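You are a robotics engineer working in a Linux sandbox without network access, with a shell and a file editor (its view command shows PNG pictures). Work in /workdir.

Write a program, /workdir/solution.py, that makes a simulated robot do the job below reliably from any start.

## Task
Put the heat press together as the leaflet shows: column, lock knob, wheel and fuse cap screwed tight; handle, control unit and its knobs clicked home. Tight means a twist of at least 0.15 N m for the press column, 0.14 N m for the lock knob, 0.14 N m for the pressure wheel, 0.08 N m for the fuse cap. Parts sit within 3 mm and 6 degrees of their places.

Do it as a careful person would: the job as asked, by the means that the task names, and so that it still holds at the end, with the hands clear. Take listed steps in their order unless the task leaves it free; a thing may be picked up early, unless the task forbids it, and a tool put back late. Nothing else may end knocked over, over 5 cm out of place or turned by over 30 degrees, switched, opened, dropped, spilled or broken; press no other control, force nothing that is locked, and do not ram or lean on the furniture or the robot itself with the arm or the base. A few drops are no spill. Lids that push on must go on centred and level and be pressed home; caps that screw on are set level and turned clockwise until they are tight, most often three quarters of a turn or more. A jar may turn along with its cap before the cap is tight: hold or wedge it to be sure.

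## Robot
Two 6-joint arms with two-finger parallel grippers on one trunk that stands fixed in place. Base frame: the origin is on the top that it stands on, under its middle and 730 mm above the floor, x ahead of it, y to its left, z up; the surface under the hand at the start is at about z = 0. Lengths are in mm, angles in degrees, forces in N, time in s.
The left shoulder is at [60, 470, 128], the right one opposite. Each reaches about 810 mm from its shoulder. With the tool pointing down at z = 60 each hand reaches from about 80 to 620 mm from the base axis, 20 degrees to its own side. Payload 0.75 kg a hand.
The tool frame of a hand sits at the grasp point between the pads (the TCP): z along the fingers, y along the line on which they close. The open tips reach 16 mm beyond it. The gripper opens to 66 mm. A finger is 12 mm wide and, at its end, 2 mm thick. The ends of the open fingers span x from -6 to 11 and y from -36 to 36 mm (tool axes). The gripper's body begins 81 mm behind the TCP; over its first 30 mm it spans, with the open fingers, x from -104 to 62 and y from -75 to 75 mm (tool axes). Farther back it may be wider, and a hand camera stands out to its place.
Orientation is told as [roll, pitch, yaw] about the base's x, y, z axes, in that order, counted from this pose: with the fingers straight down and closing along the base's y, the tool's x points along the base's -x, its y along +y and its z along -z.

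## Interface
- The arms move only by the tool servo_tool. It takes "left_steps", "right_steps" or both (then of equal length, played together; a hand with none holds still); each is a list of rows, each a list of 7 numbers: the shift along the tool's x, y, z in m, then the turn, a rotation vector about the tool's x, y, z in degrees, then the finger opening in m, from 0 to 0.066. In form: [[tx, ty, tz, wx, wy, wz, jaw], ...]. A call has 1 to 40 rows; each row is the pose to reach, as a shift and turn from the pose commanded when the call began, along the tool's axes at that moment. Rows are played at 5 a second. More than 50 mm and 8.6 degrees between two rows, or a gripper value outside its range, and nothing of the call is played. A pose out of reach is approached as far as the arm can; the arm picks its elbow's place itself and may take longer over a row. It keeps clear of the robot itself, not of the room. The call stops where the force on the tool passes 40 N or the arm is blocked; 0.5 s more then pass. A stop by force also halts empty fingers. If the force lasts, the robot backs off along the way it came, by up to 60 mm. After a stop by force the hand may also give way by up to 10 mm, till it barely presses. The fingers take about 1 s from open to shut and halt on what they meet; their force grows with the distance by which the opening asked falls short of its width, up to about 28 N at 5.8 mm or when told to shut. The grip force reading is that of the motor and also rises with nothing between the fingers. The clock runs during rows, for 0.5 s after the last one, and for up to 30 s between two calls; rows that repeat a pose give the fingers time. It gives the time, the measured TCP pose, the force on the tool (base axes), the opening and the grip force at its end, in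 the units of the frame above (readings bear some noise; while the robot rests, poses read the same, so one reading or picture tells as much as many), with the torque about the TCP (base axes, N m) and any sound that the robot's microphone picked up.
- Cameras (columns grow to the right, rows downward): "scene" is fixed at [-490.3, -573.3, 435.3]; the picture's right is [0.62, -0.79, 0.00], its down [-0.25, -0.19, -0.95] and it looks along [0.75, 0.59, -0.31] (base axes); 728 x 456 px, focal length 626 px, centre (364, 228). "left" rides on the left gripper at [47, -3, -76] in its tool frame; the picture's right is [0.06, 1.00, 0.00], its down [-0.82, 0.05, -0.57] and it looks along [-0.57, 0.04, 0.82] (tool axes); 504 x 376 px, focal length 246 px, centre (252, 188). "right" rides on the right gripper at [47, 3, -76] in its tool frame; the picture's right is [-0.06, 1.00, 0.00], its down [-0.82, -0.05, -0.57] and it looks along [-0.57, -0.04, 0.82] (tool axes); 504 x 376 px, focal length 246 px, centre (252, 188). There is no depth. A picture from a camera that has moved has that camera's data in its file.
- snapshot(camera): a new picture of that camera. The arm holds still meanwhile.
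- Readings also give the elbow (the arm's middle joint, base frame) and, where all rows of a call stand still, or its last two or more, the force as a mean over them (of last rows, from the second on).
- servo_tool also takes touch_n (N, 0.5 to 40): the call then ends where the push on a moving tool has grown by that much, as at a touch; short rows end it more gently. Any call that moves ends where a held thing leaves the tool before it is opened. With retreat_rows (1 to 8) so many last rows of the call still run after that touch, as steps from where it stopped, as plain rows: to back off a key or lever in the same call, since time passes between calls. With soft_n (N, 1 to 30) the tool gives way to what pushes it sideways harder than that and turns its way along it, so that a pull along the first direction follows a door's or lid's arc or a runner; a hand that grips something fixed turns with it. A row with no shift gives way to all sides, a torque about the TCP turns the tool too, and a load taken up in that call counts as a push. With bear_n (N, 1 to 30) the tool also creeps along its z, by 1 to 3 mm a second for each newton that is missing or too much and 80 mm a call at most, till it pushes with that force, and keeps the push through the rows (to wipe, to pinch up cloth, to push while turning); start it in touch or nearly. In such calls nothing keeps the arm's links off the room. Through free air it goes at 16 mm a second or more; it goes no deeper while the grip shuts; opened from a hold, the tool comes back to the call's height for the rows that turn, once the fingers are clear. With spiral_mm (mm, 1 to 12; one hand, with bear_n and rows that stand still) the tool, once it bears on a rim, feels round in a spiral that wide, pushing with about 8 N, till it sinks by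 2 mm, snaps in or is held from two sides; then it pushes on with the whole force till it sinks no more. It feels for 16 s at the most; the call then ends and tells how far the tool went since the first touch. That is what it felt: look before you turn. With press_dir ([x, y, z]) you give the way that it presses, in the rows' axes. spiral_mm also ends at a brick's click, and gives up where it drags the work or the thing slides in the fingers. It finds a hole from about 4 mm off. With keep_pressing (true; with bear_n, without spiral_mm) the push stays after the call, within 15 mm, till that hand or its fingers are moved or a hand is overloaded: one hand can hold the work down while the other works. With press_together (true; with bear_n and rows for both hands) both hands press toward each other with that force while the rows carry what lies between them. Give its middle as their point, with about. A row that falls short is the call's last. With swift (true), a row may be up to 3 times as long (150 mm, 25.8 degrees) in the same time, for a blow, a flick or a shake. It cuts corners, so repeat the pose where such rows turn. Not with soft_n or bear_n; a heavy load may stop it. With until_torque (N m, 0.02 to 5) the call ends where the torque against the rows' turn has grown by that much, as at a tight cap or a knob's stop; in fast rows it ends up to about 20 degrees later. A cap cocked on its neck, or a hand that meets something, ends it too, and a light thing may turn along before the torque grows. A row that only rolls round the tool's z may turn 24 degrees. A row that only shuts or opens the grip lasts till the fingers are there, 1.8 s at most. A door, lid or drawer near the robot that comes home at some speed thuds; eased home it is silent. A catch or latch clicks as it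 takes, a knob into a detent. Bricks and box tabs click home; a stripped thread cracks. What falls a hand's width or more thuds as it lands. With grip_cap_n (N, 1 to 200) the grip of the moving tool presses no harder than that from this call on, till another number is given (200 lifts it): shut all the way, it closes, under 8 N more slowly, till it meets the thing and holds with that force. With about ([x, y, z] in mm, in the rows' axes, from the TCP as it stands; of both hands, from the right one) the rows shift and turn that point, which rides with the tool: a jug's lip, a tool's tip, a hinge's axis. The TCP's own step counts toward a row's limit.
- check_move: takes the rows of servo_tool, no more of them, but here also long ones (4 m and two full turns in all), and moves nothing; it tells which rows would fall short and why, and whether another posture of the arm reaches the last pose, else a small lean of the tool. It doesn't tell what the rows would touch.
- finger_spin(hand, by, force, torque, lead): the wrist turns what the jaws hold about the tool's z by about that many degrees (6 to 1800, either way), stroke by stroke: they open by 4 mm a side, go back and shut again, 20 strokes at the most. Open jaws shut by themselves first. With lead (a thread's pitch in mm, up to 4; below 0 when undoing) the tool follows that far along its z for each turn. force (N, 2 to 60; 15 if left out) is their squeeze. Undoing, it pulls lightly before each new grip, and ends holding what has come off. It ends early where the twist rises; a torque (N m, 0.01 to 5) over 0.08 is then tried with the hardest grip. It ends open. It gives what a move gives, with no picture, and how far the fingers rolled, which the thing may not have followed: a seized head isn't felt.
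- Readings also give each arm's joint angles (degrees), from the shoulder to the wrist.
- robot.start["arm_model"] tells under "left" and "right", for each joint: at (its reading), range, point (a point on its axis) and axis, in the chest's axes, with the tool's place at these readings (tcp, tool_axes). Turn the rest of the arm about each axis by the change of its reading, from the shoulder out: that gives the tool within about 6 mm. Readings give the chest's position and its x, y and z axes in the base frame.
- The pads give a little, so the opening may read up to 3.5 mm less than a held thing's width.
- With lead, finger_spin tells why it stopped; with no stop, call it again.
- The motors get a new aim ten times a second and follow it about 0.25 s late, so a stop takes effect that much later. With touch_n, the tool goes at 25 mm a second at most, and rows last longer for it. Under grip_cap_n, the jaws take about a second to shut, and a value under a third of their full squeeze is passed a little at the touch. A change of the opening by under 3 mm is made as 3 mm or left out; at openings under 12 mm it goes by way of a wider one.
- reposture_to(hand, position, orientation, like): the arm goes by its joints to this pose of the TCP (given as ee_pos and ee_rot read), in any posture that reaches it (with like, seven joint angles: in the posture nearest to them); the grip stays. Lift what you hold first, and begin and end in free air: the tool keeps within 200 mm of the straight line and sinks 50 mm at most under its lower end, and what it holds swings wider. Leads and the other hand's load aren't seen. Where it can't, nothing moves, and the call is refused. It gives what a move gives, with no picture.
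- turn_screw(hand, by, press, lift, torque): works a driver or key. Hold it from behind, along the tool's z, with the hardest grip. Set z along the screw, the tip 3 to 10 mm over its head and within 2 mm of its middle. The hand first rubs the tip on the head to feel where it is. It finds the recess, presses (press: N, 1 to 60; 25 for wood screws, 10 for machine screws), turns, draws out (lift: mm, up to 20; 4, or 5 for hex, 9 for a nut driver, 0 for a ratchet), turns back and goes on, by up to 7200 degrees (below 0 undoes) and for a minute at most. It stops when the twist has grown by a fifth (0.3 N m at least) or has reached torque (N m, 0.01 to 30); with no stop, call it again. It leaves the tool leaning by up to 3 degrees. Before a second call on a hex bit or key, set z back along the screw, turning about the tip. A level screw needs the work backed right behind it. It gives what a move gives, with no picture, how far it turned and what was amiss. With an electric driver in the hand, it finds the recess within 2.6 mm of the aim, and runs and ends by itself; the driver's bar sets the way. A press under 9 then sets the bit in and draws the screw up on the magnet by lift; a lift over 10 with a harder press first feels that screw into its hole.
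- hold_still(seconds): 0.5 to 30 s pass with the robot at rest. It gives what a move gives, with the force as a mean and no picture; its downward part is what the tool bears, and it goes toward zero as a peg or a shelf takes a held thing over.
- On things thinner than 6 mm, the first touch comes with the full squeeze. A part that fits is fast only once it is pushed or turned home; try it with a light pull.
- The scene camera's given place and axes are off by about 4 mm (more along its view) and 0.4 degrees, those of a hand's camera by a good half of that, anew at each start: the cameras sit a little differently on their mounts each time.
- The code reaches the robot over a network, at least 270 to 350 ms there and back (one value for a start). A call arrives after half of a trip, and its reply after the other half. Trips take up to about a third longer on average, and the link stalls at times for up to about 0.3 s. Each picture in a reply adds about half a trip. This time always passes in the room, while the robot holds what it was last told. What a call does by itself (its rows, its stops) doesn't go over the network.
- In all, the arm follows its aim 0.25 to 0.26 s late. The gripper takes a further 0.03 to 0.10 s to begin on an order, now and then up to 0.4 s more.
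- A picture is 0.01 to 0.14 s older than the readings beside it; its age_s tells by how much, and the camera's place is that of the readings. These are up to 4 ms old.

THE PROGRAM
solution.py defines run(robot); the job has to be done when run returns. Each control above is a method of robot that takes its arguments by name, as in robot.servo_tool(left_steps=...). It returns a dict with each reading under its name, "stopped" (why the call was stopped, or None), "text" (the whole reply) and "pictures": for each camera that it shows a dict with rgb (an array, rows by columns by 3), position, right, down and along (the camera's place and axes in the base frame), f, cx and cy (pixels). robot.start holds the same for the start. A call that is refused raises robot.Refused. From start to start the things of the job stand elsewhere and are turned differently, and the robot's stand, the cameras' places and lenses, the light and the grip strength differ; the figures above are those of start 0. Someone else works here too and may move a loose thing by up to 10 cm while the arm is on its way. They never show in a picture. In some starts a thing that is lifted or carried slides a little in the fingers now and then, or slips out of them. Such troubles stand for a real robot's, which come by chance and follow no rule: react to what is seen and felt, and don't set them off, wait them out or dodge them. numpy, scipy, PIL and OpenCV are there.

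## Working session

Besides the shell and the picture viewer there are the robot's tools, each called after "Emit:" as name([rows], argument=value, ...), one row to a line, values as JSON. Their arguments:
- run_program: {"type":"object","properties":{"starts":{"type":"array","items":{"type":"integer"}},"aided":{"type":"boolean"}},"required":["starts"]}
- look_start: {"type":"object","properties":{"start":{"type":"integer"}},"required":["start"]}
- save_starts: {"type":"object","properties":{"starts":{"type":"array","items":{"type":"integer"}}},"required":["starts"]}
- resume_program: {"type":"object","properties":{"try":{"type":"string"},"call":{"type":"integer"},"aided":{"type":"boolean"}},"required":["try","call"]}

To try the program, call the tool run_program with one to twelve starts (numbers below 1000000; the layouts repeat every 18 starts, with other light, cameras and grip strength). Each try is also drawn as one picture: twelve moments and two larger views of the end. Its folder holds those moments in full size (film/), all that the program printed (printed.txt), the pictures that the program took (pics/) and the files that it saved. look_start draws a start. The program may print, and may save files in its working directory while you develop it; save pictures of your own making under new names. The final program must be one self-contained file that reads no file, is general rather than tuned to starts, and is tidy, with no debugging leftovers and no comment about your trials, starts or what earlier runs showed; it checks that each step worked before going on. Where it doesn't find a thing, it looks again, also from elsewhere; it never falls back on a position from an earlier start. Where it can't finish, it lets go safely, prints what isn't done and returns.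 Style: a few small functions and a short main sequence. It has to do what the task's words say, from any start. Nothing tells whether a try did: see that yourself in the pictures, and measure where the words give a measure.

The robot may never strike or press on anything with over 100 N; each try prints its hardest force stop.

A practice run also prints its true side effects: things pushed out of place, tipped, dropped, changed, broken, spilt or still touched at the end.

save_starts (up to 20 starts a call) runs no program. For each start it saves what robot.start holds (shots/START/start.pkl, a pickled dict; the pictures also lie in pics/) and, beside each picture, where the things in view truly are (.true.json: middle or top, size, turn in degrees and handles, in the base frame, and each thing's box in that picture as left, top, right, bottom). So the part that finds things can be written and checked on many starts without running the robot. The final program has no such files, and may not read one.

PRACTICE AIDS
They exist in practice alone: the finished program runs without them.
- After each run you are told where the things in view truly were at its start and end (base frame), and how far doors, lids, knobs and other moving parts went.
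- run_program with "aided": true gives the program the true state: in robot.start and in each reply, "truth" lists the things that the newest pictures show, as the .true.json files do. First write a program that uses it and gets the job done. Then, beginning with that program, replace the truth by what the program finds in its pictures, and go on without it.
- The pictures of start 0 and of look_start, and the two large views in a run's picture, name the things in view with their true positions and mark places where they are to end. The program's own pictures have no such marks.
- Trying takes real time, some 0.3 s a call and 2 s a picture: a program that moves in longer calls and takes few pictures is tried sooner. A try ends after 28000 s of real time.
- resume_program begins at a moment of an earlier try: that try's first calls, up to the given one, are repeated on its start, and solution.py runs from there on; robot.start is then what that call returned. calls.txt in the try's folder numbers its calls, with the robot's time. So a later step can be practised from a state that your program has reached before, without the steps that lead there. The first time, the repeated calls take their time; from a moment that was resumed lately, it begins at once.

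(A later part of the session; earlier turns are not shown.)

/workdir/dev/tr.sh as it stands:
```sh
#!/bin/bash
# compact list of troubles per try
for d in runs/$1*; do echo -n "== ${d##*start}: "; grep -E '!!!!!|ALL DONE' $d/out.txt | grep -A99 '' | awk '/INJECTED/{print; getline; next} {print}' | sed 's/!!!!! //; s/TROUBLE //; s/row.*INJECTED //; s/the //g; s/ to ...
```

Emit:
run_program(starts=[82,83,84,85,86,87,90,91,92,93])

```text
start 82: the program ran to its end; ended at 3246 s after 1713 calls; force stops 2, the hardest at 40 N; side effects: none; picture: runs/054_start82/film.png
truly, at the start (base frame, mm): heat press base middle [366.0, 57.0, 25.0], turned 99.0 degrees; lower platen middle [232.0, 392.0, 15.0], turned -90.0 degrees; silicone pad middle [315.0, 392.0, 11.0], turned -90.0 degrees; heater head middle [400.0, 392.0, 54.0], turned -90.0 degrees; coil spring middle [313.0, 309.0, 18.0], turned 6.0 degrees; spacer tube middle [284.0, 248.0, 45.0], turned 10.0 degrees; press arm middle [475.0, 367.0, 18.0], turned 0.0 degrees; fuse middle [376.0, -327.0, 21.0], turned -90.0 degrees; press column middle [465.0, 248.0, 73.0], turned -90.0 degrees; lock knob middle [80.0, -140.0, 12.0], turned -31.0 degrees; handle rod middle [451.0, -327.0, 48.0], turned -90.0 degrees; handle grip middle [219.0, -244.0, 18.0], turned 8.0 degrees; control unit middle [415.0, -167.0, 34.0], turned -90.0 degrees; heat knob middle [305.0, -163.0, 13.0], turned -90.0 degrees; time knob middle [235.0, -416.0, 8.0], turned -163.0 degrees; fuse cap middle [302.0, -322.0, 12.0], turned 128.0 degrees
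truly, at the end (base frame, mm): heat press base middle [366.0, 57.0, 25.0], turned 99.0 degrees; lower platen middle [416.0, 25.0, 50.0], turned 100.0 degrees; silicone pad middle [416.0, 24.0, 62.0], turned 100.0 degrees; heater head middle [416.0, 24.0, 117.0], turned 98.0 degrees; coil spring middle [417.0, 23.0, 111.0], turned -14.0 degrees; spacer tube middle [308.0, 8.0, 85.0], turned -25.0 degrees; press arm middle [362.0, 16.0, 137.0], turned 99.0 degrees; press column middle [308.0, 8.0, 99.0], turned -127.0 degrees; lock knob middle [308.0, 8.0, 162.0], turned -49.0 degrees; pressure wheel middle [416.0, 24.0, 162.0], turned 132.0 degrees; handle rod middle [362.0, 16.0, 175.0], turned -51.0 degrees; handle grip middle [362.0, 16.0, 220.0], turned 167.0 degrees; control unit middle [364.0, 136.0, 42.0], turned 99.0 degrees; heat knob middle [399.0, 141.0, 68.0], turned -44.0 degrees; time knob middle [362.0, 135.0, 68.0], turned -102.0 degrees; fuse cap middle [326.0, 130.0, 66.0], turned -55.0 degrees

start 83: the program ran to its end; ended at 2881 s after 1365 calls; force stops 5, the hardest at 43 N; side effects: none; picture: runs/054_start83/film.png
truly, at the start (base frame, mm): heat press base middle [357.0, 31.0, 25.0], turned 6.0 degrees; lower platen middle [219.0, 404.0, 15.0], turned -91.0 degrees; silicone pad middle [302.0, 403.0, 11.0], turned -91.0 degrees; heater head middle [373.0, 355.0, 54.0], turned -99.0 degrees; coil spring middle [230.0, 306.0, 18.0], turned 12.0 degrees; spacer tube middle [211.0, 249.0, 45.0], turned -15.0 degrees; press arm middle [461.0, 375.0, 18.0], turned -1.0 degrees; fuse middle [385.0, -335.0, 21.0], turned -90.0 degrees; press column middle [449.0, 256.0, 73.0], turned -91.0 degrees; handle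 rod middle [460.0, -335.0, 48.0], turned -90.0 degrees; handle grip middle [262.0, -166.0, 18.0], turned -139.0 degrees; control unit middle [425.0, -175.0, 34.0], turned -90.0 degrees; heat knob middle [342.0, -136.0, 13.0], turned 152.0 degrees; time knob middle [232.0, -410.0, 8.0], turned -179.0 degrees; fuse cap middle [375.0, -270.0, 12.0], turned -145.0 degrees; control tray middle [350.0, -250.0, 13.0], turned -90.0 degrees
truly, at the end (base frame, mm): heat press base middle [357.0, 31.0, 25.0], turned 6.0 degrees; lower platen middle [323.0, -18.0, 50.0], turned -173.0 degrees; silicone pad middle [323.0, -18.0, 62.0], turned 8.0 degrees; heater head middle [323.0, -18.0, 117.0], turned -174.0 degrees; spacer tube middle [311.0, 91.0, 85.0], turned -25.0 degrees; press arm middle [317.0, 37.0, 137.0], turned 7.0 degrees; lock knob middle [310.0, 91.0, 162.0], turned 15.0 degrees; pressure wheel middle [323.0, -18.0, 162.0], turned -57.0 degrees; handle rod middle [317.0, 36.0, 175.0], turned -53.0 degrees; handle grip middle [317.0, 36.0, 220.0], turned -76.0 degrees; control unit middle [436.0, 29.0, 42.0], turned 6.0 degrees; heat knob middle [440.0, -6.0, 68.0], turned -64.0 degrees; time knob middle [436.0, 31.0, 68.0], turned 34.0 degrees; fuse cap middle [432.0, 67.0, 66.0], turned 69.0 degrees; platen tray middle [336.0, 350.0, 10.0], turned -91.0 degrees; control tray middle [351.0, -250.0, 13.0], turned -90.0 degrees

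start 84: the program ran to its end; ended at 2851 s after 1298 calls; force stops 1, the hardest at 41 N; side effects: none; picture: runs/054_start84/film.png
truly, at the start (base frame, mm): heat press base middle [299.0, 4.0, 25.0], turned 165.0 degrees; lower platen middle [232.0, 342.0, 15.0], turned -90.0 degrees; silicone pad middle [315.0, 342.0, 11.0], turned -90.0 degrees; heater head middle [400.0, 342.0, 54.0], turned -90.0 degrees; coil spring middle [112.0, 215.0, 13.0], turned 47.0 degrees; spacer tube middle [303.0, 214.0, 45.0], turned 42.0 degrees; press arm middle [475.0, 317.0, 18.0], turned 0.0 degrees; fuse middle [385.0, -385.0, 21.0], turned -90.0 degrees; press column middle [465.0, 198.0, 73.0], turned -90.0 degrees; lock knob middle [228.0, -263.0, 17.0], turned -113.0 degrees; pressure wheel middle [28.0, -268.0, 12.0], turned -76.0 degrees; handle rod middle [460.0, -385.0, 48.0], turned -90.0 degrees; handle grip middle [238.0, -366.0, 18.0], turned 132.0 degrees; control unit middle [425.0, -225.0, 34.0], turned -90.0 degrees; heat knob middle [315.0, -220.0, 13.0], turned -90.0 degrees; time knob middle [365.0, -345.0, 13.0], turned 63.0 degrees
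truly, at the end (base frame, mm): heat press base middle [299.0, 4.0, 25.0], turned 165.0 degrees; lower platen middle [350.0, 37.0, 50.0], turned -14.0 degrees; silicone pad middle [349.0, 36.0, 62.0], turned -14.0 degrees; heater head middle [350.0, 37.0, 117.0], turned 165.0 degrees; coil spring middle [350.0, 36.0, 111.0], turned -80.0 degrees; spacer tube middle [322.0, -69.0, 85.0], turned 175.0 degrees; press arm middle [336.0, -17.0, 137.0], turned 165.0 degrees; lock knob middle [321.0, -69.0, 162.0], turned -85.0 degrees; pressure wheel middle [350.0, 37.0, 162.0], turned 13.0 degrees; handle rod middle [336.0, -16.0, 175.0], turned -45.0 degrees; handle grip middle [336.0, -16.0, 220.0], turned -142.0 degrees; control unit middle [227.0, 33.0, 42.0], turned 165.0 degrees; heat knob middle [236.0, 68.0, 68.0], turned -54.0 degrees; time knob middle [226.0, 31.0, 68.0], turned 51.0 degrees; fuse cap middle [217.0, -3.0, 66.0], turned 46.0 degrees; control tray middle [350.0, -300.0, 13.0], turned -90.0 degrees

start 85: the program ran to its end; ended at 2589 s after 1240 calls; force stops 1, the hardest at 41 N; side effects: none; picture: runs/054_start85/film.png
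truly, at the start (base frame, mm): heat press base middle [348.0, 66.0, 25.0], turned -8.0 degrees; lower platen middle [227.0, 407.0, 15.0], turned -91.0 degrees; silicone pad middle [310.0, 406.0, 11.0], turned -91.0 degrees; heater head middle [395.0, 404.0, 54.0], turned -91.0 degrees; coil spring middle [48.0, 232.0, 13.0], turned 5.0 degrees; spacer tube middle [317.0, 312.0, 45.0], turned -168.0 degrees; press arm middle [470.0, 377.0, 18.0], turned -1.0 degrees; fuse middle [385.0, -335.0, 21.0], turned -90.0 degrees; press column middle [457.0, 259.0, 73.0], turned -91.0 degrees; lock knob middle [59.0, -129.0, 12.0], turned -115.0 degrees; pressure wheel middle [83.0, -280.0, 12.0], turned -80.0 degrees; handle rod middle [460.0, -335.0, 48.0], turned -90.0 degrees; handle grip middle [255.0, -177.0, 18.0], turned -145.0 degrees; control unit middle [425.0, -175.0, 34.0], turned -90.0 degrees; heat knob middle [322.0, -150.0, 13.0], turned 5.0 degrees; time knob middle [334.0, -295.0, 13.0], turned 119.0 degrees
truly, at the end (base frame, mm): heat press base middle [348.0, 66.0, 25.0], turned -8.0 degrees; lower platen middle [302.0, 27.0, 50.0], turned -8.0 degrees; heater head middle [301.0, 27.0, 117.0], turned 171.0 degrees; spacer tube middle [318.0, 135.0, 85.0], turned -177.0 degrees; press arm middle [309.0, 81.0, 137.0], turned -9.0 degrees; lock knob middle [318.0, 136.0, 162.0], turned 137.0 degrees; pressure wheel middle [301.0, 27.0, 162.0], turned 138.0 degrees; handle grip middle [309.0, 80.0, 220.0], turned -107.0 degrees; control unit middle [424.0, 44.0, 42.0], turned -8.0 degrees; heat knob middle [419.0, 9.0, 68.0], turned 3.0 degrees; time knob middle [424.0, 46.0, 68.0], turned 141.0 degrees; fuse cap middle [429.0, 82.0, 66.0], turned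 -113.0 degrees; platen tray middle [344.0, 353.0, 10.0], turned -91.0 degrees; control tray middle [350.0, -250.0, 13.0], turned -90.0 degrees

start 86: the program ran to its end; ended at 2523 s after 1107 calls; force stops 1, the hardest at 40 N; side effects: none; picture: runs/054_start86/film.png
truly, at the start (base frame, mm): heat press base middle [327.0, 22.0, 25.0], turned 3.0 degrees; lower platen middle [232.0, 392.0, 15.0], turned -90.0 degrees; silicone pad middle [317.0, 381.0, 11.0], turned 96.0 degrees; heater head middle [400.0, 392.0, 54.0], turned -90.0 degrees; coil spring middle [261.0, 227.0, 18.0], turned -74.0 degrees; spacer tube middle [173.0, 203.0, 40.0], turned 45.0 degrees; press arm middle [475.0, 367.0, 18.0], turned 0.0 degrees; fuse middle [385.0, -335.0, 21.0], turned -90.0 degrees; press column middle [465.0, 248.0, 73.0], turned -90.0 degrees; lock knob middle [163.0, -132.0, 12.0], turned -176.0 degrees; pressure wheel middle [245.0, -251.0, 17.0], turned 89.0 degrees; handle grip middle [47.0, -214.0, 13.0], turned -14.0 degrees; control unit middle [425.0, -175.0, 34.0], turned -90.0 degrees; heat knob middle [305.0, -137.0, 13.0], turned 96.0 degrees; time knob middle [458.0, -419.0, 8.0], turned -126.0 degrees; control tray middle [350.0, -250.0, 13.0], turned -90.0 degrees
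truly, at the end (base frame, mm): heat press base middle [327.0, 22.0, 25.0], turned 3.0 degrees; lower platen middle [290.0, -25.0, 50.0], turned 4.0 degrees; silicone pad middle [290.0, -24.0, 62.0], turned -176.0 degrees; heater head middle [291.0, -26.0, 117.0], turned -177.0 degrees; coil spring middle [291.0, -27.0, 111.0], turned -57.0 degrees; spacer tube middle [284.0, 84.0, 85.0], turned 78.0 degrees; press arm middle [287.0, 30.0, 137.0], turned 4.0 degrees; lock knob middle [284.0, 85.0, 162.0], turned -117.0 degrees; pressure wheel middle [291.0, -26.0, 162.0], turned 93.0 degrees; handle rod middle [287.0, 29.0, 175.0], turned -40.0 degrees; handle grip middle [288.0, 29.0, 220.0], turned -118.0 degrees; control unit middle [406.0, 16.0, 42.0], turned 3.0 degrees; heat knob middle [408.0, -20.0, 68.0], turned 84.0 degrees; time knob middle [406.0, 18.0, 68.0], turned 132.0 degrees; fuse cap middle [404.0, 54.0, 66.0], turned 24.0 degrees; platen tray middle [350.0, 340.0, 10.0], turned -90.0 degrees

start 87: the program ran to its end; ended at 2884 s after 1326 calls; force stops 1, the hardest at 41 N; side effects: none; picture: runs/054_start87/film.png
truly, at the start (base frame, mm): heat press base middle [351.0, -70.0, 25.0], turned -86.0 degrees; lower platen middle [28.0, 206.0, 10.0], turned 65.0 degrees; silicone pad middle [315.0, 292.0, 11.0], turned -90.0 degrees; heater head middle [400.0, 292.0, 54.0], turned -90.0 degrees; coil spring middle [237.0, 319.0, 18.0], turned 13.0 degrees; spacer tube middle [298.0, 174.0, 45.0], turned -33.0 degrees; press arm middle [475.0, 267.0, 18.0], turned 0.0 degrees; fuse middle [385.0, -435.0, 21.0], turned -90.0 degrees; press column middle [465.0, 148.0, 73.0], turned -90.0 degrees; lock knob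 middle [124.0, -329.0, 12.0], turned 179.0 degrees; pressure wheel middle [12.0, -336.0, 12.0], turned 101.0 degrees; handle rod middle [460.0, -435.0, 48.0], turned -90.0 degrees; handle grip middle [69.0, -225.0, 13.0], turned -168.0 degrees; control unit middle [425.0, -275.0, 34.0], turned -90.0 degrees; heat knob middle [315.0, -270.0, 13.0], turned -90.0 degrees; time knob middle [270.0, -513.0, 8.0], turned 127.0 degrees
truly, at the end (base frame, mm): heat press base middle [351.0, -70.0, 25.0], turned -86.0 degrees; lower platen middle [303.0, -34.0, 50.0], turned 95.0 degrees; silicone pad middle [304.0, -34.0, 62.0], turned -85.0 degrees; heater head middle [304.0, -34.0, 117.0], turned -87.0 degrees; coil spring middle [304.0, -35.0, 111.0], turned -15.0 degrees; spacer tube middle [413.0, -26.0, 85.0], turned -56.0 degrees; press arm middle [359.0, -30.0, 137.0], turned -86.0 degrees; fuse middle [384.0, -146.0, 51.0], turned -70.0 degrees; press column middle [413.0, -26.0, 99.0], turned -115.0 degrees; lock knob middle [413.0, -26.0, 162.0], turned -28.0 degrees; pressure wheel middle [304.0, -34.0, 162.0], turned -151.0 degrees; handle rod middle [358.0, -30.0, 175.0], turned -40.0 degrees; handle grip middle [358.0, -30.0, 220.0], turned -18.0 degrees; control unit middle [347.0, -149.0, 42.0], turned -86.0 degrees; heat knob middle [311.0, -151.0, 68.0], turned -115.0 degrees; time knob middle [349.0, -149.0, 68.0], turned 86.0 degrees

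start 90: the program ran to its end; ended at 2921 s after 1477 calls; force stops 2, the hardest at 44 N; side effects: none; picture: runs/054_start90/film.png
truly, at the start (base frame, mm): heat press base middle [263.0, 98.0, 25.0], turned 10.0 degrees; lower platen middle [231.0, 439.0, 15.0], turned -90.0 degrees; silicone pad middle [314.0, 439.0, 11.0], turned -90.0 degrees; heater head middle [399.0, 438.0, 54.0], turned -90.0 degrees; coil spring middle [69.0, 317.0, 13.0], turned 160.0 degrees; spacer tube middle [140.0, 312.0, 40.0], turned -3.0 degrees; press arm middle [474.0, 413.0, 18.0], turned 0.0 degrees; fuse middle [385.0, -285.0, 21.0], turned -90.0 degrees; press column middle [463.0, 294.0, 73.0], turned -90.0 degrees; lock knob middle [146.0, -72.0, 12.0], turned 87.0 degrees; pressure wheel middle [50.0, -141.0, 12.0], turned -143.0 degrees; handle rod middle [460.0, -285.0, 48.0], turned -90.0 degrees; handle grip middle [115.0, -136.0, 13.0], turned 176.0 degrees; control unit middle [425.0, -125.0, 34.0], turned -90.0 degrees; heat knob middle [305.0, -85.0, 13.0], turned 140.0 degrees; time knob middle [383.0, -355.0, 8.0], turned -79.0 degrees
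truly, at the end (base frame, mm): heat press base middle [263.0, 98.0, 25.0], turned 10.0 degrees; lower platen middle [232.0, 47.0, 50.0], turned 11.0 degrees; silicone pad middle [232.0, 46.0, 62.0], turned 11.0 degrees; heater head middle [232.0, 46.0, 117.0], turned -171.0 degrees; coil spring middle [232.0, 45.0, 111.0], turned -96.0 degrees; spacer tube middle [213.0, 155.0, 85.0], turned 21.0 degrees; press arm middle [222.0, 100.0, 137.0], turned 10.0 degrees; lock knob middle [213.0, 155.0, 162.0], turned 36.0 degrees; pressure wheel middle [232.0, 46.0, 162.0], turned -133.0 degrees; handle rod middle [222.0, 100.0, 175.0], turned -51.0 degrees; handle grip middle [222.0, 100.0, 220.0], turned 2.0 degrees; control unit middle [342.0, 101.0, 42.0], turned 10.0 degrees; heat knob middle [348.0, 66.0, 68.0], turned 139.0 degrees; time knob middle [341.0, 103.0, 68.0], turned 115.0 degrees; fuse cap middle [335.0, 139.0, 66.0], turned 119.0 degrees; platen tray middle [349.0, 387.0, 10.0], turned -90.0 degrees

start 91: the program ran to its end; ended at 2910 s after 1321 calls; force stops 2, the hardest at 43 N; side effects: none; picture: runs/054_start91/film.png
truly, at the start (base frame, mm): heat press base middle [341.0, 156.0, 25.0], turned 171.0 degrees; lower platen middle [232.0, 492.0, 15.0], turned -90.0 degrees; silicone pad middle [315.0, 492.0, 11.0], turned -90.0 degrees; heater head middle [400.0, 492.0, 54.0], turned -90.0 degrees; coil spring middle [273.0, 333.0, 18.0], turned -172.0 degrees; spacer tube middle [224.0, 369.0, 45.0], turned 98.0 degrees; press arm middle [475.0, 467.0, 18.0], turned 0.0 degrees; fuse middle [385.0, -235.0, 21.0], turned -90.0 degrees; press column middle [465.0, 348.0, 73.0], turned -90.0 degrees; lock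 knob middle [232.0, -220.0, 17.0], turned 75.0 degrees; pressure wheel middle [110.0, -244.0, 12.0], turned -7.0 degrees; handle rod middle [460.0, -235.0, 48.0], turned -90.0 degrees; handle grip middle [83.0, -60.0, 13.0], turned -151.0 degrees; control unit middle [405.0, -75.0, 34.0], turned -114.0 degrees; heat knob middle [290.0, -72.0, 13.0], turned 104.0 degrees; fuse cap middle [421.0, -257.0, 12.0], turned -13.0 degrees
truly, at the end (base frame, mm): heat press base middle [341.0, 155.0, 25.0], turned 171.0 degrees; lower platen middle [388.0, 194.0, 50.0], turned 171.0 degrees; silicone pad middle [388.0, 193.0, 62.0], turned 171.0 degrees; heater head middle [388.0, 194.0, 117.0], turned 171.0 degrees; coil spring middle [388.0, 194.0, 111.0], turned -90.0 degrees; spacer tube middle [370.0, 85.0, 85.0], turned 91.0 degrees; press arm middle [379.0, 139.0, 137.0], turned 171.0 degrees; lock knob middle [370.0, 85.0, 162.0], turned -89.0 degrees; pressure wheel middle [388.0, 194.0, 162.0], turned 58.0 degrees; handle rod middle [379.0, 140.0, 175.0], turned -160.0 degrees; handle grip middle [379.0, 140.0, 220.0], turned -135.0 degrees; control unit middle [265.0, 178.0, 42.0], turned 171.0 degrees; heat knob middle [271.0, 213.0, 68.0], turned 123.0 degrees; time knob middle [265.0, 176.0, 68.0], turned 87.0 degrees; fuse cap middle [259.0, 140.0, 66.0], turned 131.0 degrees; platen tray middle [350.0, 440.0, 10.0], turned -90.0 degrees

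start 92: the program ran to its end; ended at 3010 s after 1563 calls; force stops 3, the hardest at 42 N; side effects: none; picture: runs/054_start92/film.png
truly, at the start (base frame, mm): heat press base middle [315.0, 45.0, 25.0], turned 18.0 degrees; lower platen middle [232.0, 392.0, 15.0], turned -90.0 degrees; silicone pad middle [315.0, 392.0, 11.0], turned -90.0 degrees; heater head middle [400.0, 392.0, 54.0], turned -90.0 degrees; coil spring middle [327.0, 255.0, 18.0], turned 46.0 degrees; spacer tube middle [147.0, 320.0, 40.0], turned -4.0 degrees; press arm middle [475.0, 367.0, 18.0], turned 0.0 degrees; fuse middle [385.0, -335.0, 21.0], turned -90.0 degrees; press column middle [465.0, 248.0, 73.0], turned -90.0 degrees; lock knob middle [212.0, -136.0, 17.0], turned -63.0 degrees; pressure wheel middle [129.0, -199.0, 12.0], turned -149.0 degrees; handle grip middle [276.0, -322.0, 18.0], turned -78.0 degrees; control unit middle [425.0, -175.0, 34.0], turned -90.0 degrees; heat knob middle [315.0, -170.0, 13.0], turned -90.0 degrees; time knob middle [431.0, -278.0, 13.0], turned -159.0 degrees; fuse cap middle [286.0, -420.0, 7.0], turned 5.0 degrees
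truly, at the end (base frame, mm): heat press base middle [315.0, 45.0, 25.0], turned 18.0 degrees; lower platen middle [291.0, -10.0, 50.0], turned 19.0 degrees; silicone pad middle [291.0, -10.0, 62.0], turned 19.0 degrees; heater head middle [291.0, -10.0, 117.0], turned -163.0 degrees; spacer tube middle [257.0, 94.0, 85.0], turned 43.0 degrees; press arm middle [274.0, 42.0, 137.0], turned 18.0 degrees; lock knob middle [257.0, 94.0, 162.0], turned 176.0 degrees; pressure wheel middle [291.0, -10.0, 162.0], turned 95.0 degrees; handle rod middle [274.0, 42.0, 175.0], turned -43.0 degrees; handle grip middle [274.0, 42.0, 220.0], turned -117.0 degrees; control unit middle [392.0, 60.0, 42.0], turned 18.0 degrees; heat knob middle [403.0, 25.0, 68.0], turned -107.0 degrees; time knob middle [392.0, 61.0, 68.0], turned -127.0 degrees; fuse cap middle [381.0, 96.0, 66.0], turned -65.0 degrees; platen tray middle [350.0, 340.0, 10.0], turned -90.0 degrees; control tray middle [350.0, -250.0, 13.0], turned -90.0 degrees

start 93: the program ran to its end; ended at 2800 s after 1315 calls; force stops 2, the hardest at 40 N; side effects: none; picture: runs/054_start93/film.png
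truly, at the start (base frame, mm): heat press base middle [333.0, 125.0, 25.0], turned -86.0 degrees; lower platen middle [161.0, 317.0, 10.0], turned 100.0 degrees; silicone pad middle [311.0, 505.0, 11.0], turned -89.0 degrees; heater head middle [396.0, 507.0, 54.0], turned -89.0 degrees; coil spring middle [230.0, 343.0, 18.0], turned -138.0 degrees; press arm middle [471.0, 483.0, 18.0], turned 1.0 degrees; fuse middle [385.0, -235.0, 21.0], turned -90.0 degrees; press column middle [464.0, 364.0, 73.0], turned -89.0 degrees; lock knob middle [70.0, -248.0, 12.0], turned 123.0 degrees; pressure wheel middle [264.0, -217.0, 17.0], turned 56.0 degrees; handle rod middle [460.0, -235.0, 48.0], turned -90.0 degrees; handle grip middle [61.0, -74.0, 13.0], turned -139.0 degrees; control unit middle [425.0, -75.0, 34.0], turned -90.0 degrees; heat knob middle [315.0, -70.0, 13.0], turned -90.0 degrees; time knob middle [457.0, -311.0, 8.0], turned -97.0 degrees; fuse cap middle [258.0, -304.0, 7.0], turned 117.0 degrees
truly, at the end (base frame, mm): heat press base middle [333.0, 125.0, 25.0], turned -86.0 degrees; lower platen middle [285.0, 161.0, 50.0], turned 95.0 degrees; silicone pad middle [286.0, 161.0, 62.0], turned 95.0 degrees; heater head middle [285.0, 161.0, 117.0], turned -87.0 degrees; coil spring middle [286.0, 161.0, 111.0], turned -41.0 degrees; spacer tube middle [395.0, 169.0, 85.0], turned 136.0 degrees; press arm middle [340.0, 165.0, 137.0], turned -86.0 degrees; lock knob middle [395.0, 169.0, 162.0], turned -167.0 degrees; pressure wheel middle [285.0, 161.0, 162.0], turned 75.0 degrees; handle rod middle [340.0, 165.0, 175.0], turned 52.0 degrees; handle grip middle [339.0, 165.0, 220.0], turned -137.0 degrees; control unit middle [329.0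, 46.0, 42.0], turned -86.0 degrees; heat knob middle [293.0, 43.0, 68.0], turned -117.0 degrees; time knob middle [331.0, 46.0, 68.0], turned -65.0 degrees; fuse cap middle [367.0, 49.0, 66.0], turned -106.0 degrees; platen tray middle [347.0, 454.0, 10.0], turned -89.0 degrees
```

```bash
cd /workdir; dev/tr.sh 054; for s in 82 83 84 85 86 87 90 91 92 93; do echo -n "$s: "; grep -c "ALL DONE" runs/054_start$s/out.txt; done; grep -h "seated?" runs/054_start87/out.txt | tail -2 | cut -c1-200
```

```text
== 82: ALL DONE|
== 83: 1095 fuse does not go home|1129 fuse does not go home|ALL DONE|
== 84: 369 fingers missed spring|ALL DONE|
== 85: 65 column is not between fingers|ALL DONE|
== 86: ALL DONE|
== 87: ALL DONE|
== 90: 1088 control unit is not between fingers|1245 fuse does not go home|ALL DONE|
== 91: 517 lock knob NOTTHERE|1055 fuse does not go home|ALL DONE|
== 92: 1339 fuse does not go home|ALL DONE|
== 93: 329 left hand was stopped on its way|422 spring is not between fingers|ALL DONE|
82: 1
83: 1
84: 1
85: 1
86: 1
87: 1
90: 1
91: 1
92: 1
93: 1
   seated? True [ 0.13  0.04  1.39 -0.07 -0.45 -0.  ] None 
   seated? True [ 0.02 -0.02 -1.4  -0.01 -0.01 -0.  ] None 
```

View /workdir/runs/054_start87/film.png

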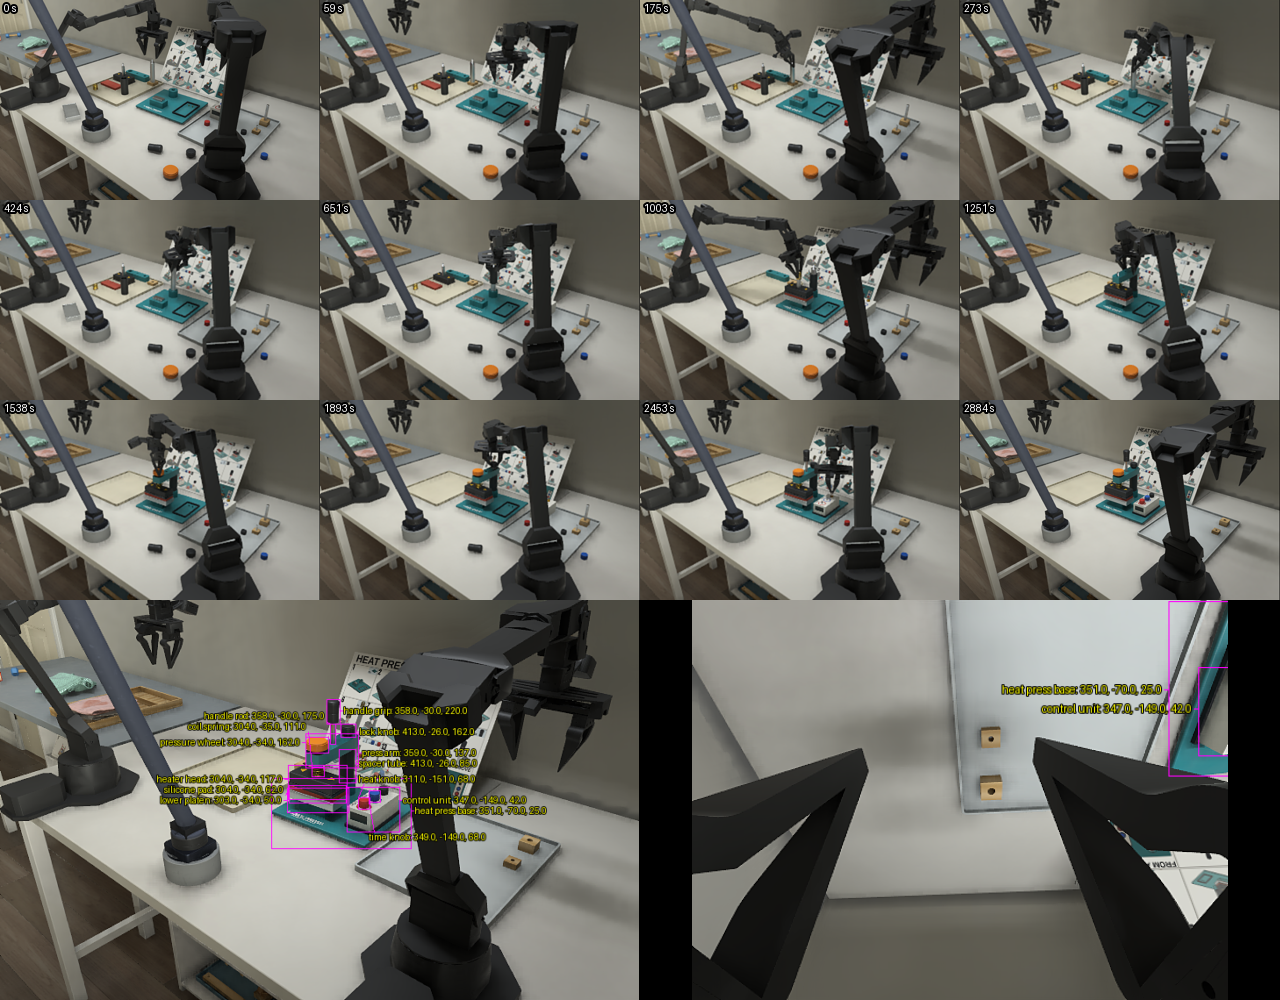

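```bash
cd /workdir; ls runs/054_start87/o | tail -14; python3 - <<'EOF'
import cv2,glob,numpy as np
fs=[f for f in sorted(glob.glob('runs/054_start87/o/*_cap.jpg'))][-2:]
cv2.imwrite('view/m.png',np.hstack([cv2.imread(f) for f in fs])); print(fs)
EOF
for s in 83 90 91 92; do echo == $s; grep -n -A60 "##### fuse " runs/054_start$s/out.txt | grep -v "settle\| see \|locate" | sed '/##### time/,$d' | cut -c1-170 | head -50; done
```

```text
1317_see_base.jpg
1317_see_cap.jpg
1317_see_unit.jpg
1319_see_base.jpg
1319_see_cap.jpg
1319_see_unit.jpg
1321_see_arm.jpg
1321_see_base.jpg
1321_see_head.jpg
1321_see_wheel.jpg
1323_see_arm.jpg
1323_see_base.jpg
1323_see_head.jpg
1323_see_wheel.jpg
['runs/054_start87/o/1317_see_cap.jpg', 'runs/054_start87/o/1319_see_cap.jpg']
== 83
532:##### fuse right cost 82 lean 40 True
535-   at grasp [-1.06  0.05  2.49 -0.01  0.48  0.08]
536-   width 4.8
537- 1029 load fuse q0.00 n0 d[0. 0. 0. 0. 0. 0.]
538- 1031 load fuse q0.00 n0 d[-0. -0. -0.  0.  0.  0.]
541-   dipped to 3.9/-0.5 [ 0.29 -0.03  3.86]
542-   peck 0 stuck at 3.9 [ 0.29 -0.03 28.36] [ 0.  -1.3  8.6]
543- 1039 load fuse q0.00 n0 d[0. 0. 0. 0. 0. 0.]
547-   [1044 servo_tool t=2187.1] the right tool went since the first touch: [-1.9, -1.7, -5.9] / stopped in row 10 (right hand): it sank and bears again, or is held from
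548-   dipped to -0.9/-2.1 [-0.1  -0.34 -0.92]
549-   peck 1 stuck at -1.1 [-0.12 -0.44 23.38] [-13.3 -13.6   0.6]
550-   push [-0. -0. -4.] [2.7 4.  8.7] [-0.32 -0.33 13.17]
551-   push [ 0.14  0.21 -7.  ] [13.7 14.9 14.4] [-0.76 -0.13 13.09]
552-   push [  0.32   0.42 -10.  ] [ 5.1  8.7 13.1] [-0.84 -0.24 12.81]
553-   push [  0.52   0.67 -13.  ] [ 5.5 10.5 16.4] [-1.06 -0.95 11.64]
554-   push [  0.91   1.24 -13.  ] [-0.2  2.8 15.1] [-1.05 -1.37 11.36]
555-   push [  1.37   1.93 -16.  ] [12.5 15.7 22.9] [-0.85 -2.14  9.5 ]
556-   push [  1.92   2.83 -16.  ] [-0.7  2.6 19.4] [-0.86 -2.24  9.2 ]
557-   push [  2.45   3.7  -19.  ] [ 2.8  6.8 22.4] [-0.91 -2.21  8.05]
558-   push [  2.94   4.5  -19.  ] [-2.4  1.  22.5] [-0.88 -2.12  7.86]
559-   press left lean 10
561-   push [-0. -0. -4.] [-2.8  3.9  1.1] [-3.4   1.48 21.85]
562-   push [ 1.   -0.93 -4.  ] [ 3.9 -4.5 16.1] [-2.2   1.35 21.38]
563-   push [ 1.62 -1.55 -7.  ] [ 4.8 -3.  18.8] [-1.41  1.41 21.16]
564-   push [  2.03  -2.   -10.  ] [ 4.3 -2.9 21.7] [-0.89  1.54 21.05]
565-   push [  2.32  -2.37 -13.  ] [ 3.4 -2.4 23.4] [-0.89  1.54 20.95]
566-   push [  2.58  -2.7  -16.  ] [ 3.8 -1.8 25.2] [-0.99  1.54 20.85]
567-   push [  2.85  -3.02 -19.  ] [-4.4  4.9 23.2] [-1.41  1.43 20.63]
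568-   push [  3.16  -3.36 -22.  ] [-0.5  3.  27. ] [-1.41  1.32 20.73]
569-   push [  3.44  -3.65 -25.  ] [-5.9  8.5 25.4] [-1.61  1.51 20.44]
570-   push [  3.76  -3.99 -28.  ] [-5.9  8.7 26.4] [-1.75  1.73 19.92]
571-   [1076 servo_tool t=2248.5] stopped in row 4 (left hand): the force on the tool passed its limit at 41 N (the readings are from after the stop); the commanded pose 
573-   push [-0. -0. -4.] [-0.5  1.3  2.3] [-3.24  1.02 24.55]
574-   push [ 0.89 -0.8  -4.  ] [ 2.5 -3.   8. ] [-2.78  0.15 19.65]
575-   push [ 1.46 -1.23 -4.  ] [ 2.9 -3.7 16.4] [-2.72  0.02 19.51]
576-   push [ 1.94 -1.58 -7.  ] [-1.6  0.7 16.5] [-2.58  0.07 19.41]
577-   push [  2.36  -1.89 -10.  ] [-6.   5.7 15.7] [-2.48  0.13 19.39]
578-   home False 18.556322311493858
579-!!!!! TROUBLE 1095 the fuse does not go home
580-   press left lean 10
583-   push [-0. -0. -4.] [-3.4  4.5  0.2] [-2.53  3.71 21.63]
584-   push [ 1.18 -1.34 -4.  ] [ 2.9 -1.7 14.4] [-1.5   2.83 18.91]
585-   push [ 1.88 -2.17 -4.  ] [ 3.5 -1.1 17.2] [-0.39  1.94 18.99]
586-   push [ 2.13 -2.53 -7.  ] [-9.1 10.5  9.8] [-0.34  1.98 18.97]
587-   push [  2.36  -2.86 -10.  ] [-0.6  3.  17.7] [-0.37  1.97 18.86]
588-   push [  2.57  -3.17 -13.  ] [-6.1  8.5 16.3] [-0.44  1.98 18.87]
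589-   push [  2.78  -3.47 -16.  ] [-5.7  9.3 18.4] [-0.4   1.96 18.78]
590-   push [  2.97  -3.73 -19.  ] [ 5.6 -1.1 29.2] [-0.64  1.94 18.57]
591-   push [  3.19  -4.01 -22.  ] [ 1.2  1.4 27.3] [-0.44  1.74 18.27]
592-   push [  3.31  -4.19 -25.  ] [ 7.8 -4.6 35.4] [-0.51  2.08 17.69]
== 90
564:##### fuse right cost 84 lean 40 True
568-   at grasp [-1.22 -0.76  0.52  0.08 -0.15 -0.06]
569-   width 4.7
570- 1198 load fuse q0.00 n0 d[0. 0. 0. 0. 0. 0.]
571- 1200 load fuse q0.00 n0 d[-0. -0.  0.  0.  0.  0.]
574-   dipped to 0.6/-0.5 [-0.7   0.28  0.64]
575-   peck 0 stuck at 0.8 [-0.64  0.57 25.28] [ 9.5 14.9  2.4]
576-   push [-0. -0. -4.] [-1.   2.8  5.6] [-0.73  0.18 14.76]
577-   push [ 0.06  0.05 -7.  ] [ 3.4 12.7 10. ] [-0.86  0.06 14.25]
578-   push [  0.16   0.18 -10.  ] [-0.1  7.4 10.5] [-0.79 -0.28 13.32]
579-   push [  0.31   0.46 -10.  ] [-2.7  2.9 10.9] [-0.77 -0.82 12.9 ]
580-   push [  0.54   0.99 -13.  ] [-0.9  8.2 13.8] [-0.74 -0.84 12.29]
581-   push [  0.76   1.48 -16.  ] [ 6.6 15.8 20.9] [-0.41 -3.71  9.  ]
582-   push [  1.47   3.31 -16.  ] [ 5.4 11.7 24.4] [-0.08 -3.74  8.74]
583-   push [  2.07   4.94 -19.  ] [ 4.6  8.5 24.1] [-0.09 -3.41  8.66]
584-   press left lean 0
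586-   push [-0. -0. -4.] [ 0.4 -1.6  4.9] [ 0.71  1.21 24.9 ]
587-   push [ 0.01 -0.21 -4.  ] [ 1.7 -0.7 13.3] [ 0.53  1.6  23.29]
588-   push [ 0.12 -0.52 -4.  ] [ 2.4 -1.2 14.4] [ 0.73  1.6  23.19]
589-   push [ 0.17 -0.79 -7.  ] [ 3.  -2.2 19.4] [ 1.29  1.88 22.98]
590-   push [  0.14  -1.02 -10.  ] [ 3.7 -0.6 21.9] [ 1.73  1.94 22.88]
591-   push [  0.03  -1.2  -13.  ] [-0.3  4.3 18.1] [ 1.87  2.3  22.77]
592-   push [ -0.05  -1.43 -16.  ] [ 6.1 -0.7 27.1] [ 2.09  2.37 22.67]
593-   push [ -0.16  -1.63 -19.  ] [ 1.6  5.4 24. ] [ 2.2   2.58 22.47]
594-   push [ -0.26  -1.86 -22.  ] [ 4.1  4.6 27.1] [ 2.21  2.49 22.36]
595-   push [ -0.36  -2.04 -25.  ] [ 9.5 -0.4 36.7] [ 2.12  2.7  21.96]
596-   push [ -0.41  -2.27 -28.  ] [ 6.5  3.8 35.3] [ 1.91  2.78 21.46]
597-   [1234 servo_tool t=2385.6] stopped in row 5 (left hand): the force on the tool passed its limit at 40 N (the readings are from after the stop); the commanded pose 
598-   push [-0. -0. -4.] [-2.5  1.5  2. ] [-0.48  1.59 25.1 ]
599-   push [ 0.31 -0.47 -4.  ] [ 0.6 -1.   4.5] [ 0.41  0.75 21.5 ]
600-   push [ 0.3  -0.56 -4.  ] [ 2.1 -2.2 15.7] [ 0.5   0.74 21.29]
601-   push [ 0.27 -0.64 -7.  ] [ 3.9 -3.9 18.3] [ 0.64  0.8  21.29]
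602-   push [  0.23  -0.7  -10.  ] [ 0.  -0.7 16.5] [ 0.64  0.9  21.29]
603-   home False 20.2983595934014
604-!!!!! TROUBLE 1245 the fuse does not go home
605-   press left lean 0
607-   push [-0. -0. -4.] [ 1.4 -2.4  3.9] [-1.48  1.06 24.33]
608-   push [ 0.45 -0.47 -4.  ] [ 1.4 -3.  12.5] [-0.45  0.1  21.12]
609-   push [ 0.52 -0.52 -4.  ] [ 1.7 -1.6 17.1] [-0.14  0.28 21.12]
610-   push [ 0.54 -0.56 -7.  ] [ 1.4 -2.3 18.1] [ 0.22  0.84 20.92]
611-   push [  0.56  -0.7  -10.  ] [-3.3  4.2 16.1] [ 0.62  1.19 20.8 ]
612-   push [  0.55  -0.86 -13.  ] [ 2.1 -0.8 24.6] [ 1.37  1.5  20.5 ]
613-   push [  0.42  -0.98 -16.  ] [-0.3  2.3 22.8] [ 1.15  1.57 20.4 ]
614-   push [  0.36  -1.14 -19.  ] [-1.   5.3 23.5] [ 1.14  1.66 20.2 ]
615-   push [  0.31  -1.32 -22.  ] [ 3.6 -1.2 32.4] [ 0.96  1.76 20.2 ]
616-   push [  0.32  -1.53 -25.  ] [ 3.7  0.8 31.6] [ 0.63  1.85 19.8 ]
617-   push [  0.41  -1.78 -28.  ] [ 2.3  0.3 18. ] [-2.61  3.05  5.66]
618-   push [  1.31  -2.75 -28.  ] [ 1.2  0.3 37.6] [-2.05  3.24  2.14]
619-   [1265 servo_tool t=2444.1] stopped in row 3 (left hand): the force on the tool passed its limit at 44 N (the readings are from after the stop); the commanded pose 
621-   push [-0. -0. -4.] [ 0.4 -0.5  4.5] [-0.35  0.65 26.23]
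== 91
563:##### fuse right cost 52 lean 30 True
567-   at grasp [-0.37  0.71 -0.79  0.11 -0.07  0.29]
568-   width 4.8
569- 992 load fuse q0.93 n29 d[ 0.4 -0.2  0.  -0.1 -0.6 -0. ]
570- 994 load fuse q0.77 n29 d[ 0.1 -0.   0.  -0.  -0.2 -0. ]
574-   dipped to 1.2/-0.5 [0.15 0.48 1.21]
575-   peck 0 stuck at 1.3 [ 0.19  0.54 25.83] [ 4.7 19.3  3.1]
576-   push [-0. -0. -4.] [ 4.  10.7 10.9] [-0.07  0.07 15.31]
577-   push [-0.   -0.02 -7.  ] [ 3.9 11.2 12.6] [-0.5  -1.9  12.77]
578-   push [ 0.31  0.94 -7.  ] [ 0.4 -6.2  9. ] [-0.5  -2.1  12.67]
579-   push [  0.62   1.92 -10.  ] [ 0.6 -2.9 12.8] [-0.69 -2.2  12.17]
580-   push [  0.94   2.89 -13.  ] [ 3.8 14.  20. ] [-1.54 -3.37  9.09]
581-   push [  1.48   4.45 -13.  ] [ 2.4  3.9 21.8] [-1.54 -3.27  8.89]
582-   push [  1.96   5.82 -16.  ] [ 1.  -0.4 19.6] [-1.23 -2.87  7.56]
583-   push [  2.31   6.86 -16.  ] [ 0.3 -1.7 19.3] [-1.13 -2.87  7.56]
584-   push [  2.63   7.8  -19.  ] [ 1.5  1.9 23.8] [-1.05 -2.75  6.65]
585-   push [  2.89   8.59 -19.  ] [ 1.   1.7 23.8] [-0.96 -2.67  6.45]
586-   press left lean 0
588-   push [-0. -0. -4.] [ 0.4 -1.7  4.2] [ 0.27  1.11 26.39]
589-   push [ 0.07 -0.29 -4.  ] [-0.9 -0.3  4.2] [-0.04  1.51 22.98]
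590-   push [ 0.24 -0.7  -4.  ] [ 0.3  0.  14.1] [ 0.79  0.95 21.97]
591-   push [ 0.18 -0.84 -4.  ] [ 3.6 -1.2 15.8] [ 0.79  0.95 21.87]
592-   push [ 0.13 -0.96 -7.  ] [ 1.4 -0.4 19.3] [ 1.04  0.81 21.86]
593-   push [  0.02  -1.   -10.  ] [-1.9  4.7 17.2] [ 1.17  0.87 21.86]
594-   push [ -0.09  -1.04 -13.  ] [ 4.  -1.  23.6] [ 1.18  0.84 21.76]
595-   push [ -0.2   -1.07 -16.  ] [ 4.2 -2.2 29.4] [ 1.43  0.94 21.65]
596-   push [ -0.34  -1.1  -19.  ] [ 3.2 -1.4 27.7] [ 1.44  1.03 21.45]
597-   push [ -0.45  -1.16 -22.  ] [-1.2  6.8 25.3] [ 1.09  1.04 21.36]
598-   push [ -0.5   -1.24 -25.  ] [ 2.4  1.3 29.5] [-0.25  1.97 19.76]
599-   push [ -0.2   -1.73 -25.  ] [ 3.3 -0.6 33.8] [-0.13  2.17 18.85]
600-   push [  0.07  -2.22 -25.  ] [ 2.3  3.3 30.1] [-0.33  2.36 18.45]
601-   push [  0.37  -2.75 -28.  ] [ 1.8  2.5 32.8] [ 0.01  2.64 17.75]
602-   push [  0.62  -3.28 -28.  ] [-0.2  7.2 31.5] [ 0.11  2.74 17.34]
603-   push [  0.84  -3.79 -31.  ] [ 1.5  6.3 34.4] [ 0.64  2.42 16.44]
604-   push [  0.91  -4.07 -31.  ] [-0.3  9.9 35.5] [ 0.65  2.52 15.93]
606-   push [-0. -0. -4.] [ 0.6 -1.3  4.6] [-0.6   1.28 28.51]
607-   push [ 0.25 -0.44 -4.  ] [0.6 0.2 5.1] [-0.38  1.13 25.69]
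608-   push [ 0.42 -0.77 -4.  ] [ 0.2 -1.6  4.2] [-0.09  0.94 23.59]
609-   push [ 0.5  -0.99 -4.  ] [-0.4  1.7  4. ] [-0.01  0.24 19.97]
610-   push [ 0.49 -0.98 -4.  ] [ 1.9 -1.5  4.9] [ 0.42 -0.93 16.85]
611-   push [ 0.28 -0.59 -4.  ] [ 2.8 -3.8 15.5] [ 0.65 -0.89 15.44]
612-   push [ 0.05 -0.22 -4.  ] [ 2.8 -4.8 17. ] [ 0.69 -0.86 15.43]
613-   push [-0.17  0.11 -7.  ] [ 0.4 -0.1 11.1] [ 0.56 -0.68 15.43]
614-   push [ -0.32   0.35 -10.  ] [ 0.5 -3.  16.3] [ 0.05 -0.45 15.54]
615-   home False 14.437928386004288
616-!!!!! TROUBLE 1055 the fuse does not go home
617-   press left lean 0
619-   push [-0. -0. -4.] [-0.8 -1.6  4.5] [-1.07  0.76 27.23]
620-   push [ 0.27 -0.33 -4.  ] [-0.3 -0.4  3.4] [-0.49  0.56 23.92]
621-   push [ 0.4  -0.52 -4.  ] [-0.1 -1.1  3.8] [ 0.34 -0.29 21.2 ]
== 92
555:##### fuse right cost 92 lean 30 True
558-   at grasp [-1.12  0.55  0.2   0.11  0.37 -0.07]
559-   width 5.0
560- 1286 load fuse q0.00 n0 d[ 0. -0.  0.  0.  0.  0.]
561- 1288 load fuse q0.00 n0 d[-0.  0.  0.  0.  0.  0.]
565-   dipped to -0.2/-0.5 [ 0.3   0.26 -0.24]
566-   peck 0 stuck at -0.5 [ 0.25  0.31 23.96] [13.8 21.8  0.8]
567-   push [-0. -0. -4.] [11.7 19.  12.6] [-0.33 -0.61 13.26]
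568-   push [ 0.18  0.32 -4.  ] [-4.1 -1.9  5.2] [-0.34 -0.51 13.36]
569-   push [ 0.32  0.58 -7.  ] [11.  21.1 16.9] [-0.54 -0.63 13.27]
570-   push [  0.51   0.91 -10.  ] [ 0.4  5.1 12.8] [-0.67 -1.14 12.74]
571-   push [  0.81   1.46 -13.  ] [ 0.1  3.4 14.7] [-0.42 -3.54 10.44]
572-   push [  1.53   2.92 -13.  ] [-3.  -3.7 14.9] [-0.3  -3.65 10.13]
573-   push [  2.19   4.28 -16.  ] [ 3.8  8.3 23.4] [-0.15 -3.55  9.56]
574-   push [  2.75   5.46 -19.  ] [-1.   0.8 22.4] [-0.35 -3.37  9.07]
575-   press left lean 0
578-   push [-0. -0. -4.] [ 2.2 -3.5  5.2] [ 0.17  0.3  25.4 ]
579-   push [ 0.01 -0.05 -4.  ] [ 6.5 -7.6 13.6] [-0.23  1.15 21.79]
580-   push [ 0.23 -0.37 -4.  ] [ 2.  -2.2 13.1] [-0.23  1.05 21.79]
581-   push [ 0.42 -0.64 -7.  ] [-1.6 -0.6 16.1] [-0.22  1.04 21.79]
582-   push [  0.59  -0.88 -10.  ] [-0.7  1.6 19. ] [-0.18  1.1  21.67]
583-   push [  0.75  -1.12 -13.  ] [-5.   6.6 16.9] [-0.05  1.21 21.56]
584-   push [  0.88  -1.34 -16.  ] [ 2.8 -1.6 25.5] [-0.05  1.31 21.36]
585-   push [  1.02  -1.57 -19.  ] [ 4.3 -3.8 29.8] [-0.12  1.38 21.04]
586-   push [  1.17  -1.81 -22.  ] [-4.9  7.1 24.5] [-0.02  1.58 20.64]
587-   push [  1.32  -2.06 -25.  ] [ 4.2 -0.3 34.8] [-0.33  1.88 19.94]
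588-   push [  1.57  -2.42 -25.  ] [-2.4  4.8 31.9] [-0.33  2.08 19.44]
589-   [1327 servo_tool t=2488.8] stopped in row 4 (left hand): the force on the tool passed its limit at 40 N (the readings are from after the stop); the commanded pose 
590-   push [-0. -0. -4.] [0.2 0.5 3. ] [-1.3  -0.24 24.42]
591-   push [ 0.24 -0.14 -4.  ] [ 3.1 -3.1  4.8] [-1.28 -0.15 19.42]
592-   push [ 0.46 -0.29 -4.  ] [ 5.3 -7.7 16. ] [-1.34 -0.07 18.71]
593-   push [ 0.7  -0.45 -4.  ] [ 0.  -1.1 16. ] [-1.24 -0.07 18.61]
594-   push [ 0.89 -0.58 -7.  ] [ 2.8 -5.1 19.5] [-1.11 -0.   18.5 ]
595-   push [  1.05  -0.7  -10.  ] [-3.6  4.8 15.5] [-0.99  0.08 18.49]
596-   home False 17.58286908336561
597-!!!!! TROUBLE 1339 the fuse does not go home
598-   press left lean 0
600-   push [-0. -0. -4.] [ 1.4 -1.9  4. ] [-0.18  0.51 26.67]
601-   push [ 0.12 -0.16 -4.  ] [ 2.1 -2.6  4.9] [-0.36  0.02 21.28]
602-   push [ 0.18 -0.2  -4.  ] [ 3.  -4.1 12.6] [-0.24 -0.2  18.38]
603-   push [ 0.19 -0.17 -4.  ] [ 4.1 -5.1 15.6] [-0.01 -0.03 18.27]
604-   push [ 0.17 -0.15 -7.  ] [-1.8  1.3 11.9] [ 0.14  0.01 18.16]
605-   push [  0.13  -0.12 -10.  ] [ 2.9 -2.  14.1] [ 0.27  0.2  17.85]
606-   push [  0.09  -0.12 -13.  ] [ 3.1 -4.1 16.4] [-0.19  0.86 15.37]
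607-   push [  0.26  -0.36 -13.  ] [ 2.4 -1.6 15. ] [-0.23  1.21 11.78]
608-   push [  0.46  -0.66 -13.  ] [ 4.5 -3.1 19.6] [-0.33  1.21 10.28]
609-   push [  0.67  -0.96 -13.  ] [ 1.5 -0.6 21.3] [-0.33  1.19  9.78]
610-   push [  0.86  -1.22 -16.  ] [-4.7  7.4 12. ] [-0.78  1.86  2.11]
611-   push [  1.23  -1.7  -16.  ] [ 1.   1.1 27.8] [-0.59  1.76  2.01]
612-   push [  1.51  -2.08 -19.  ] [ 0.4 -0.8 31.2] [-0.55  1.82  2.  ]
```

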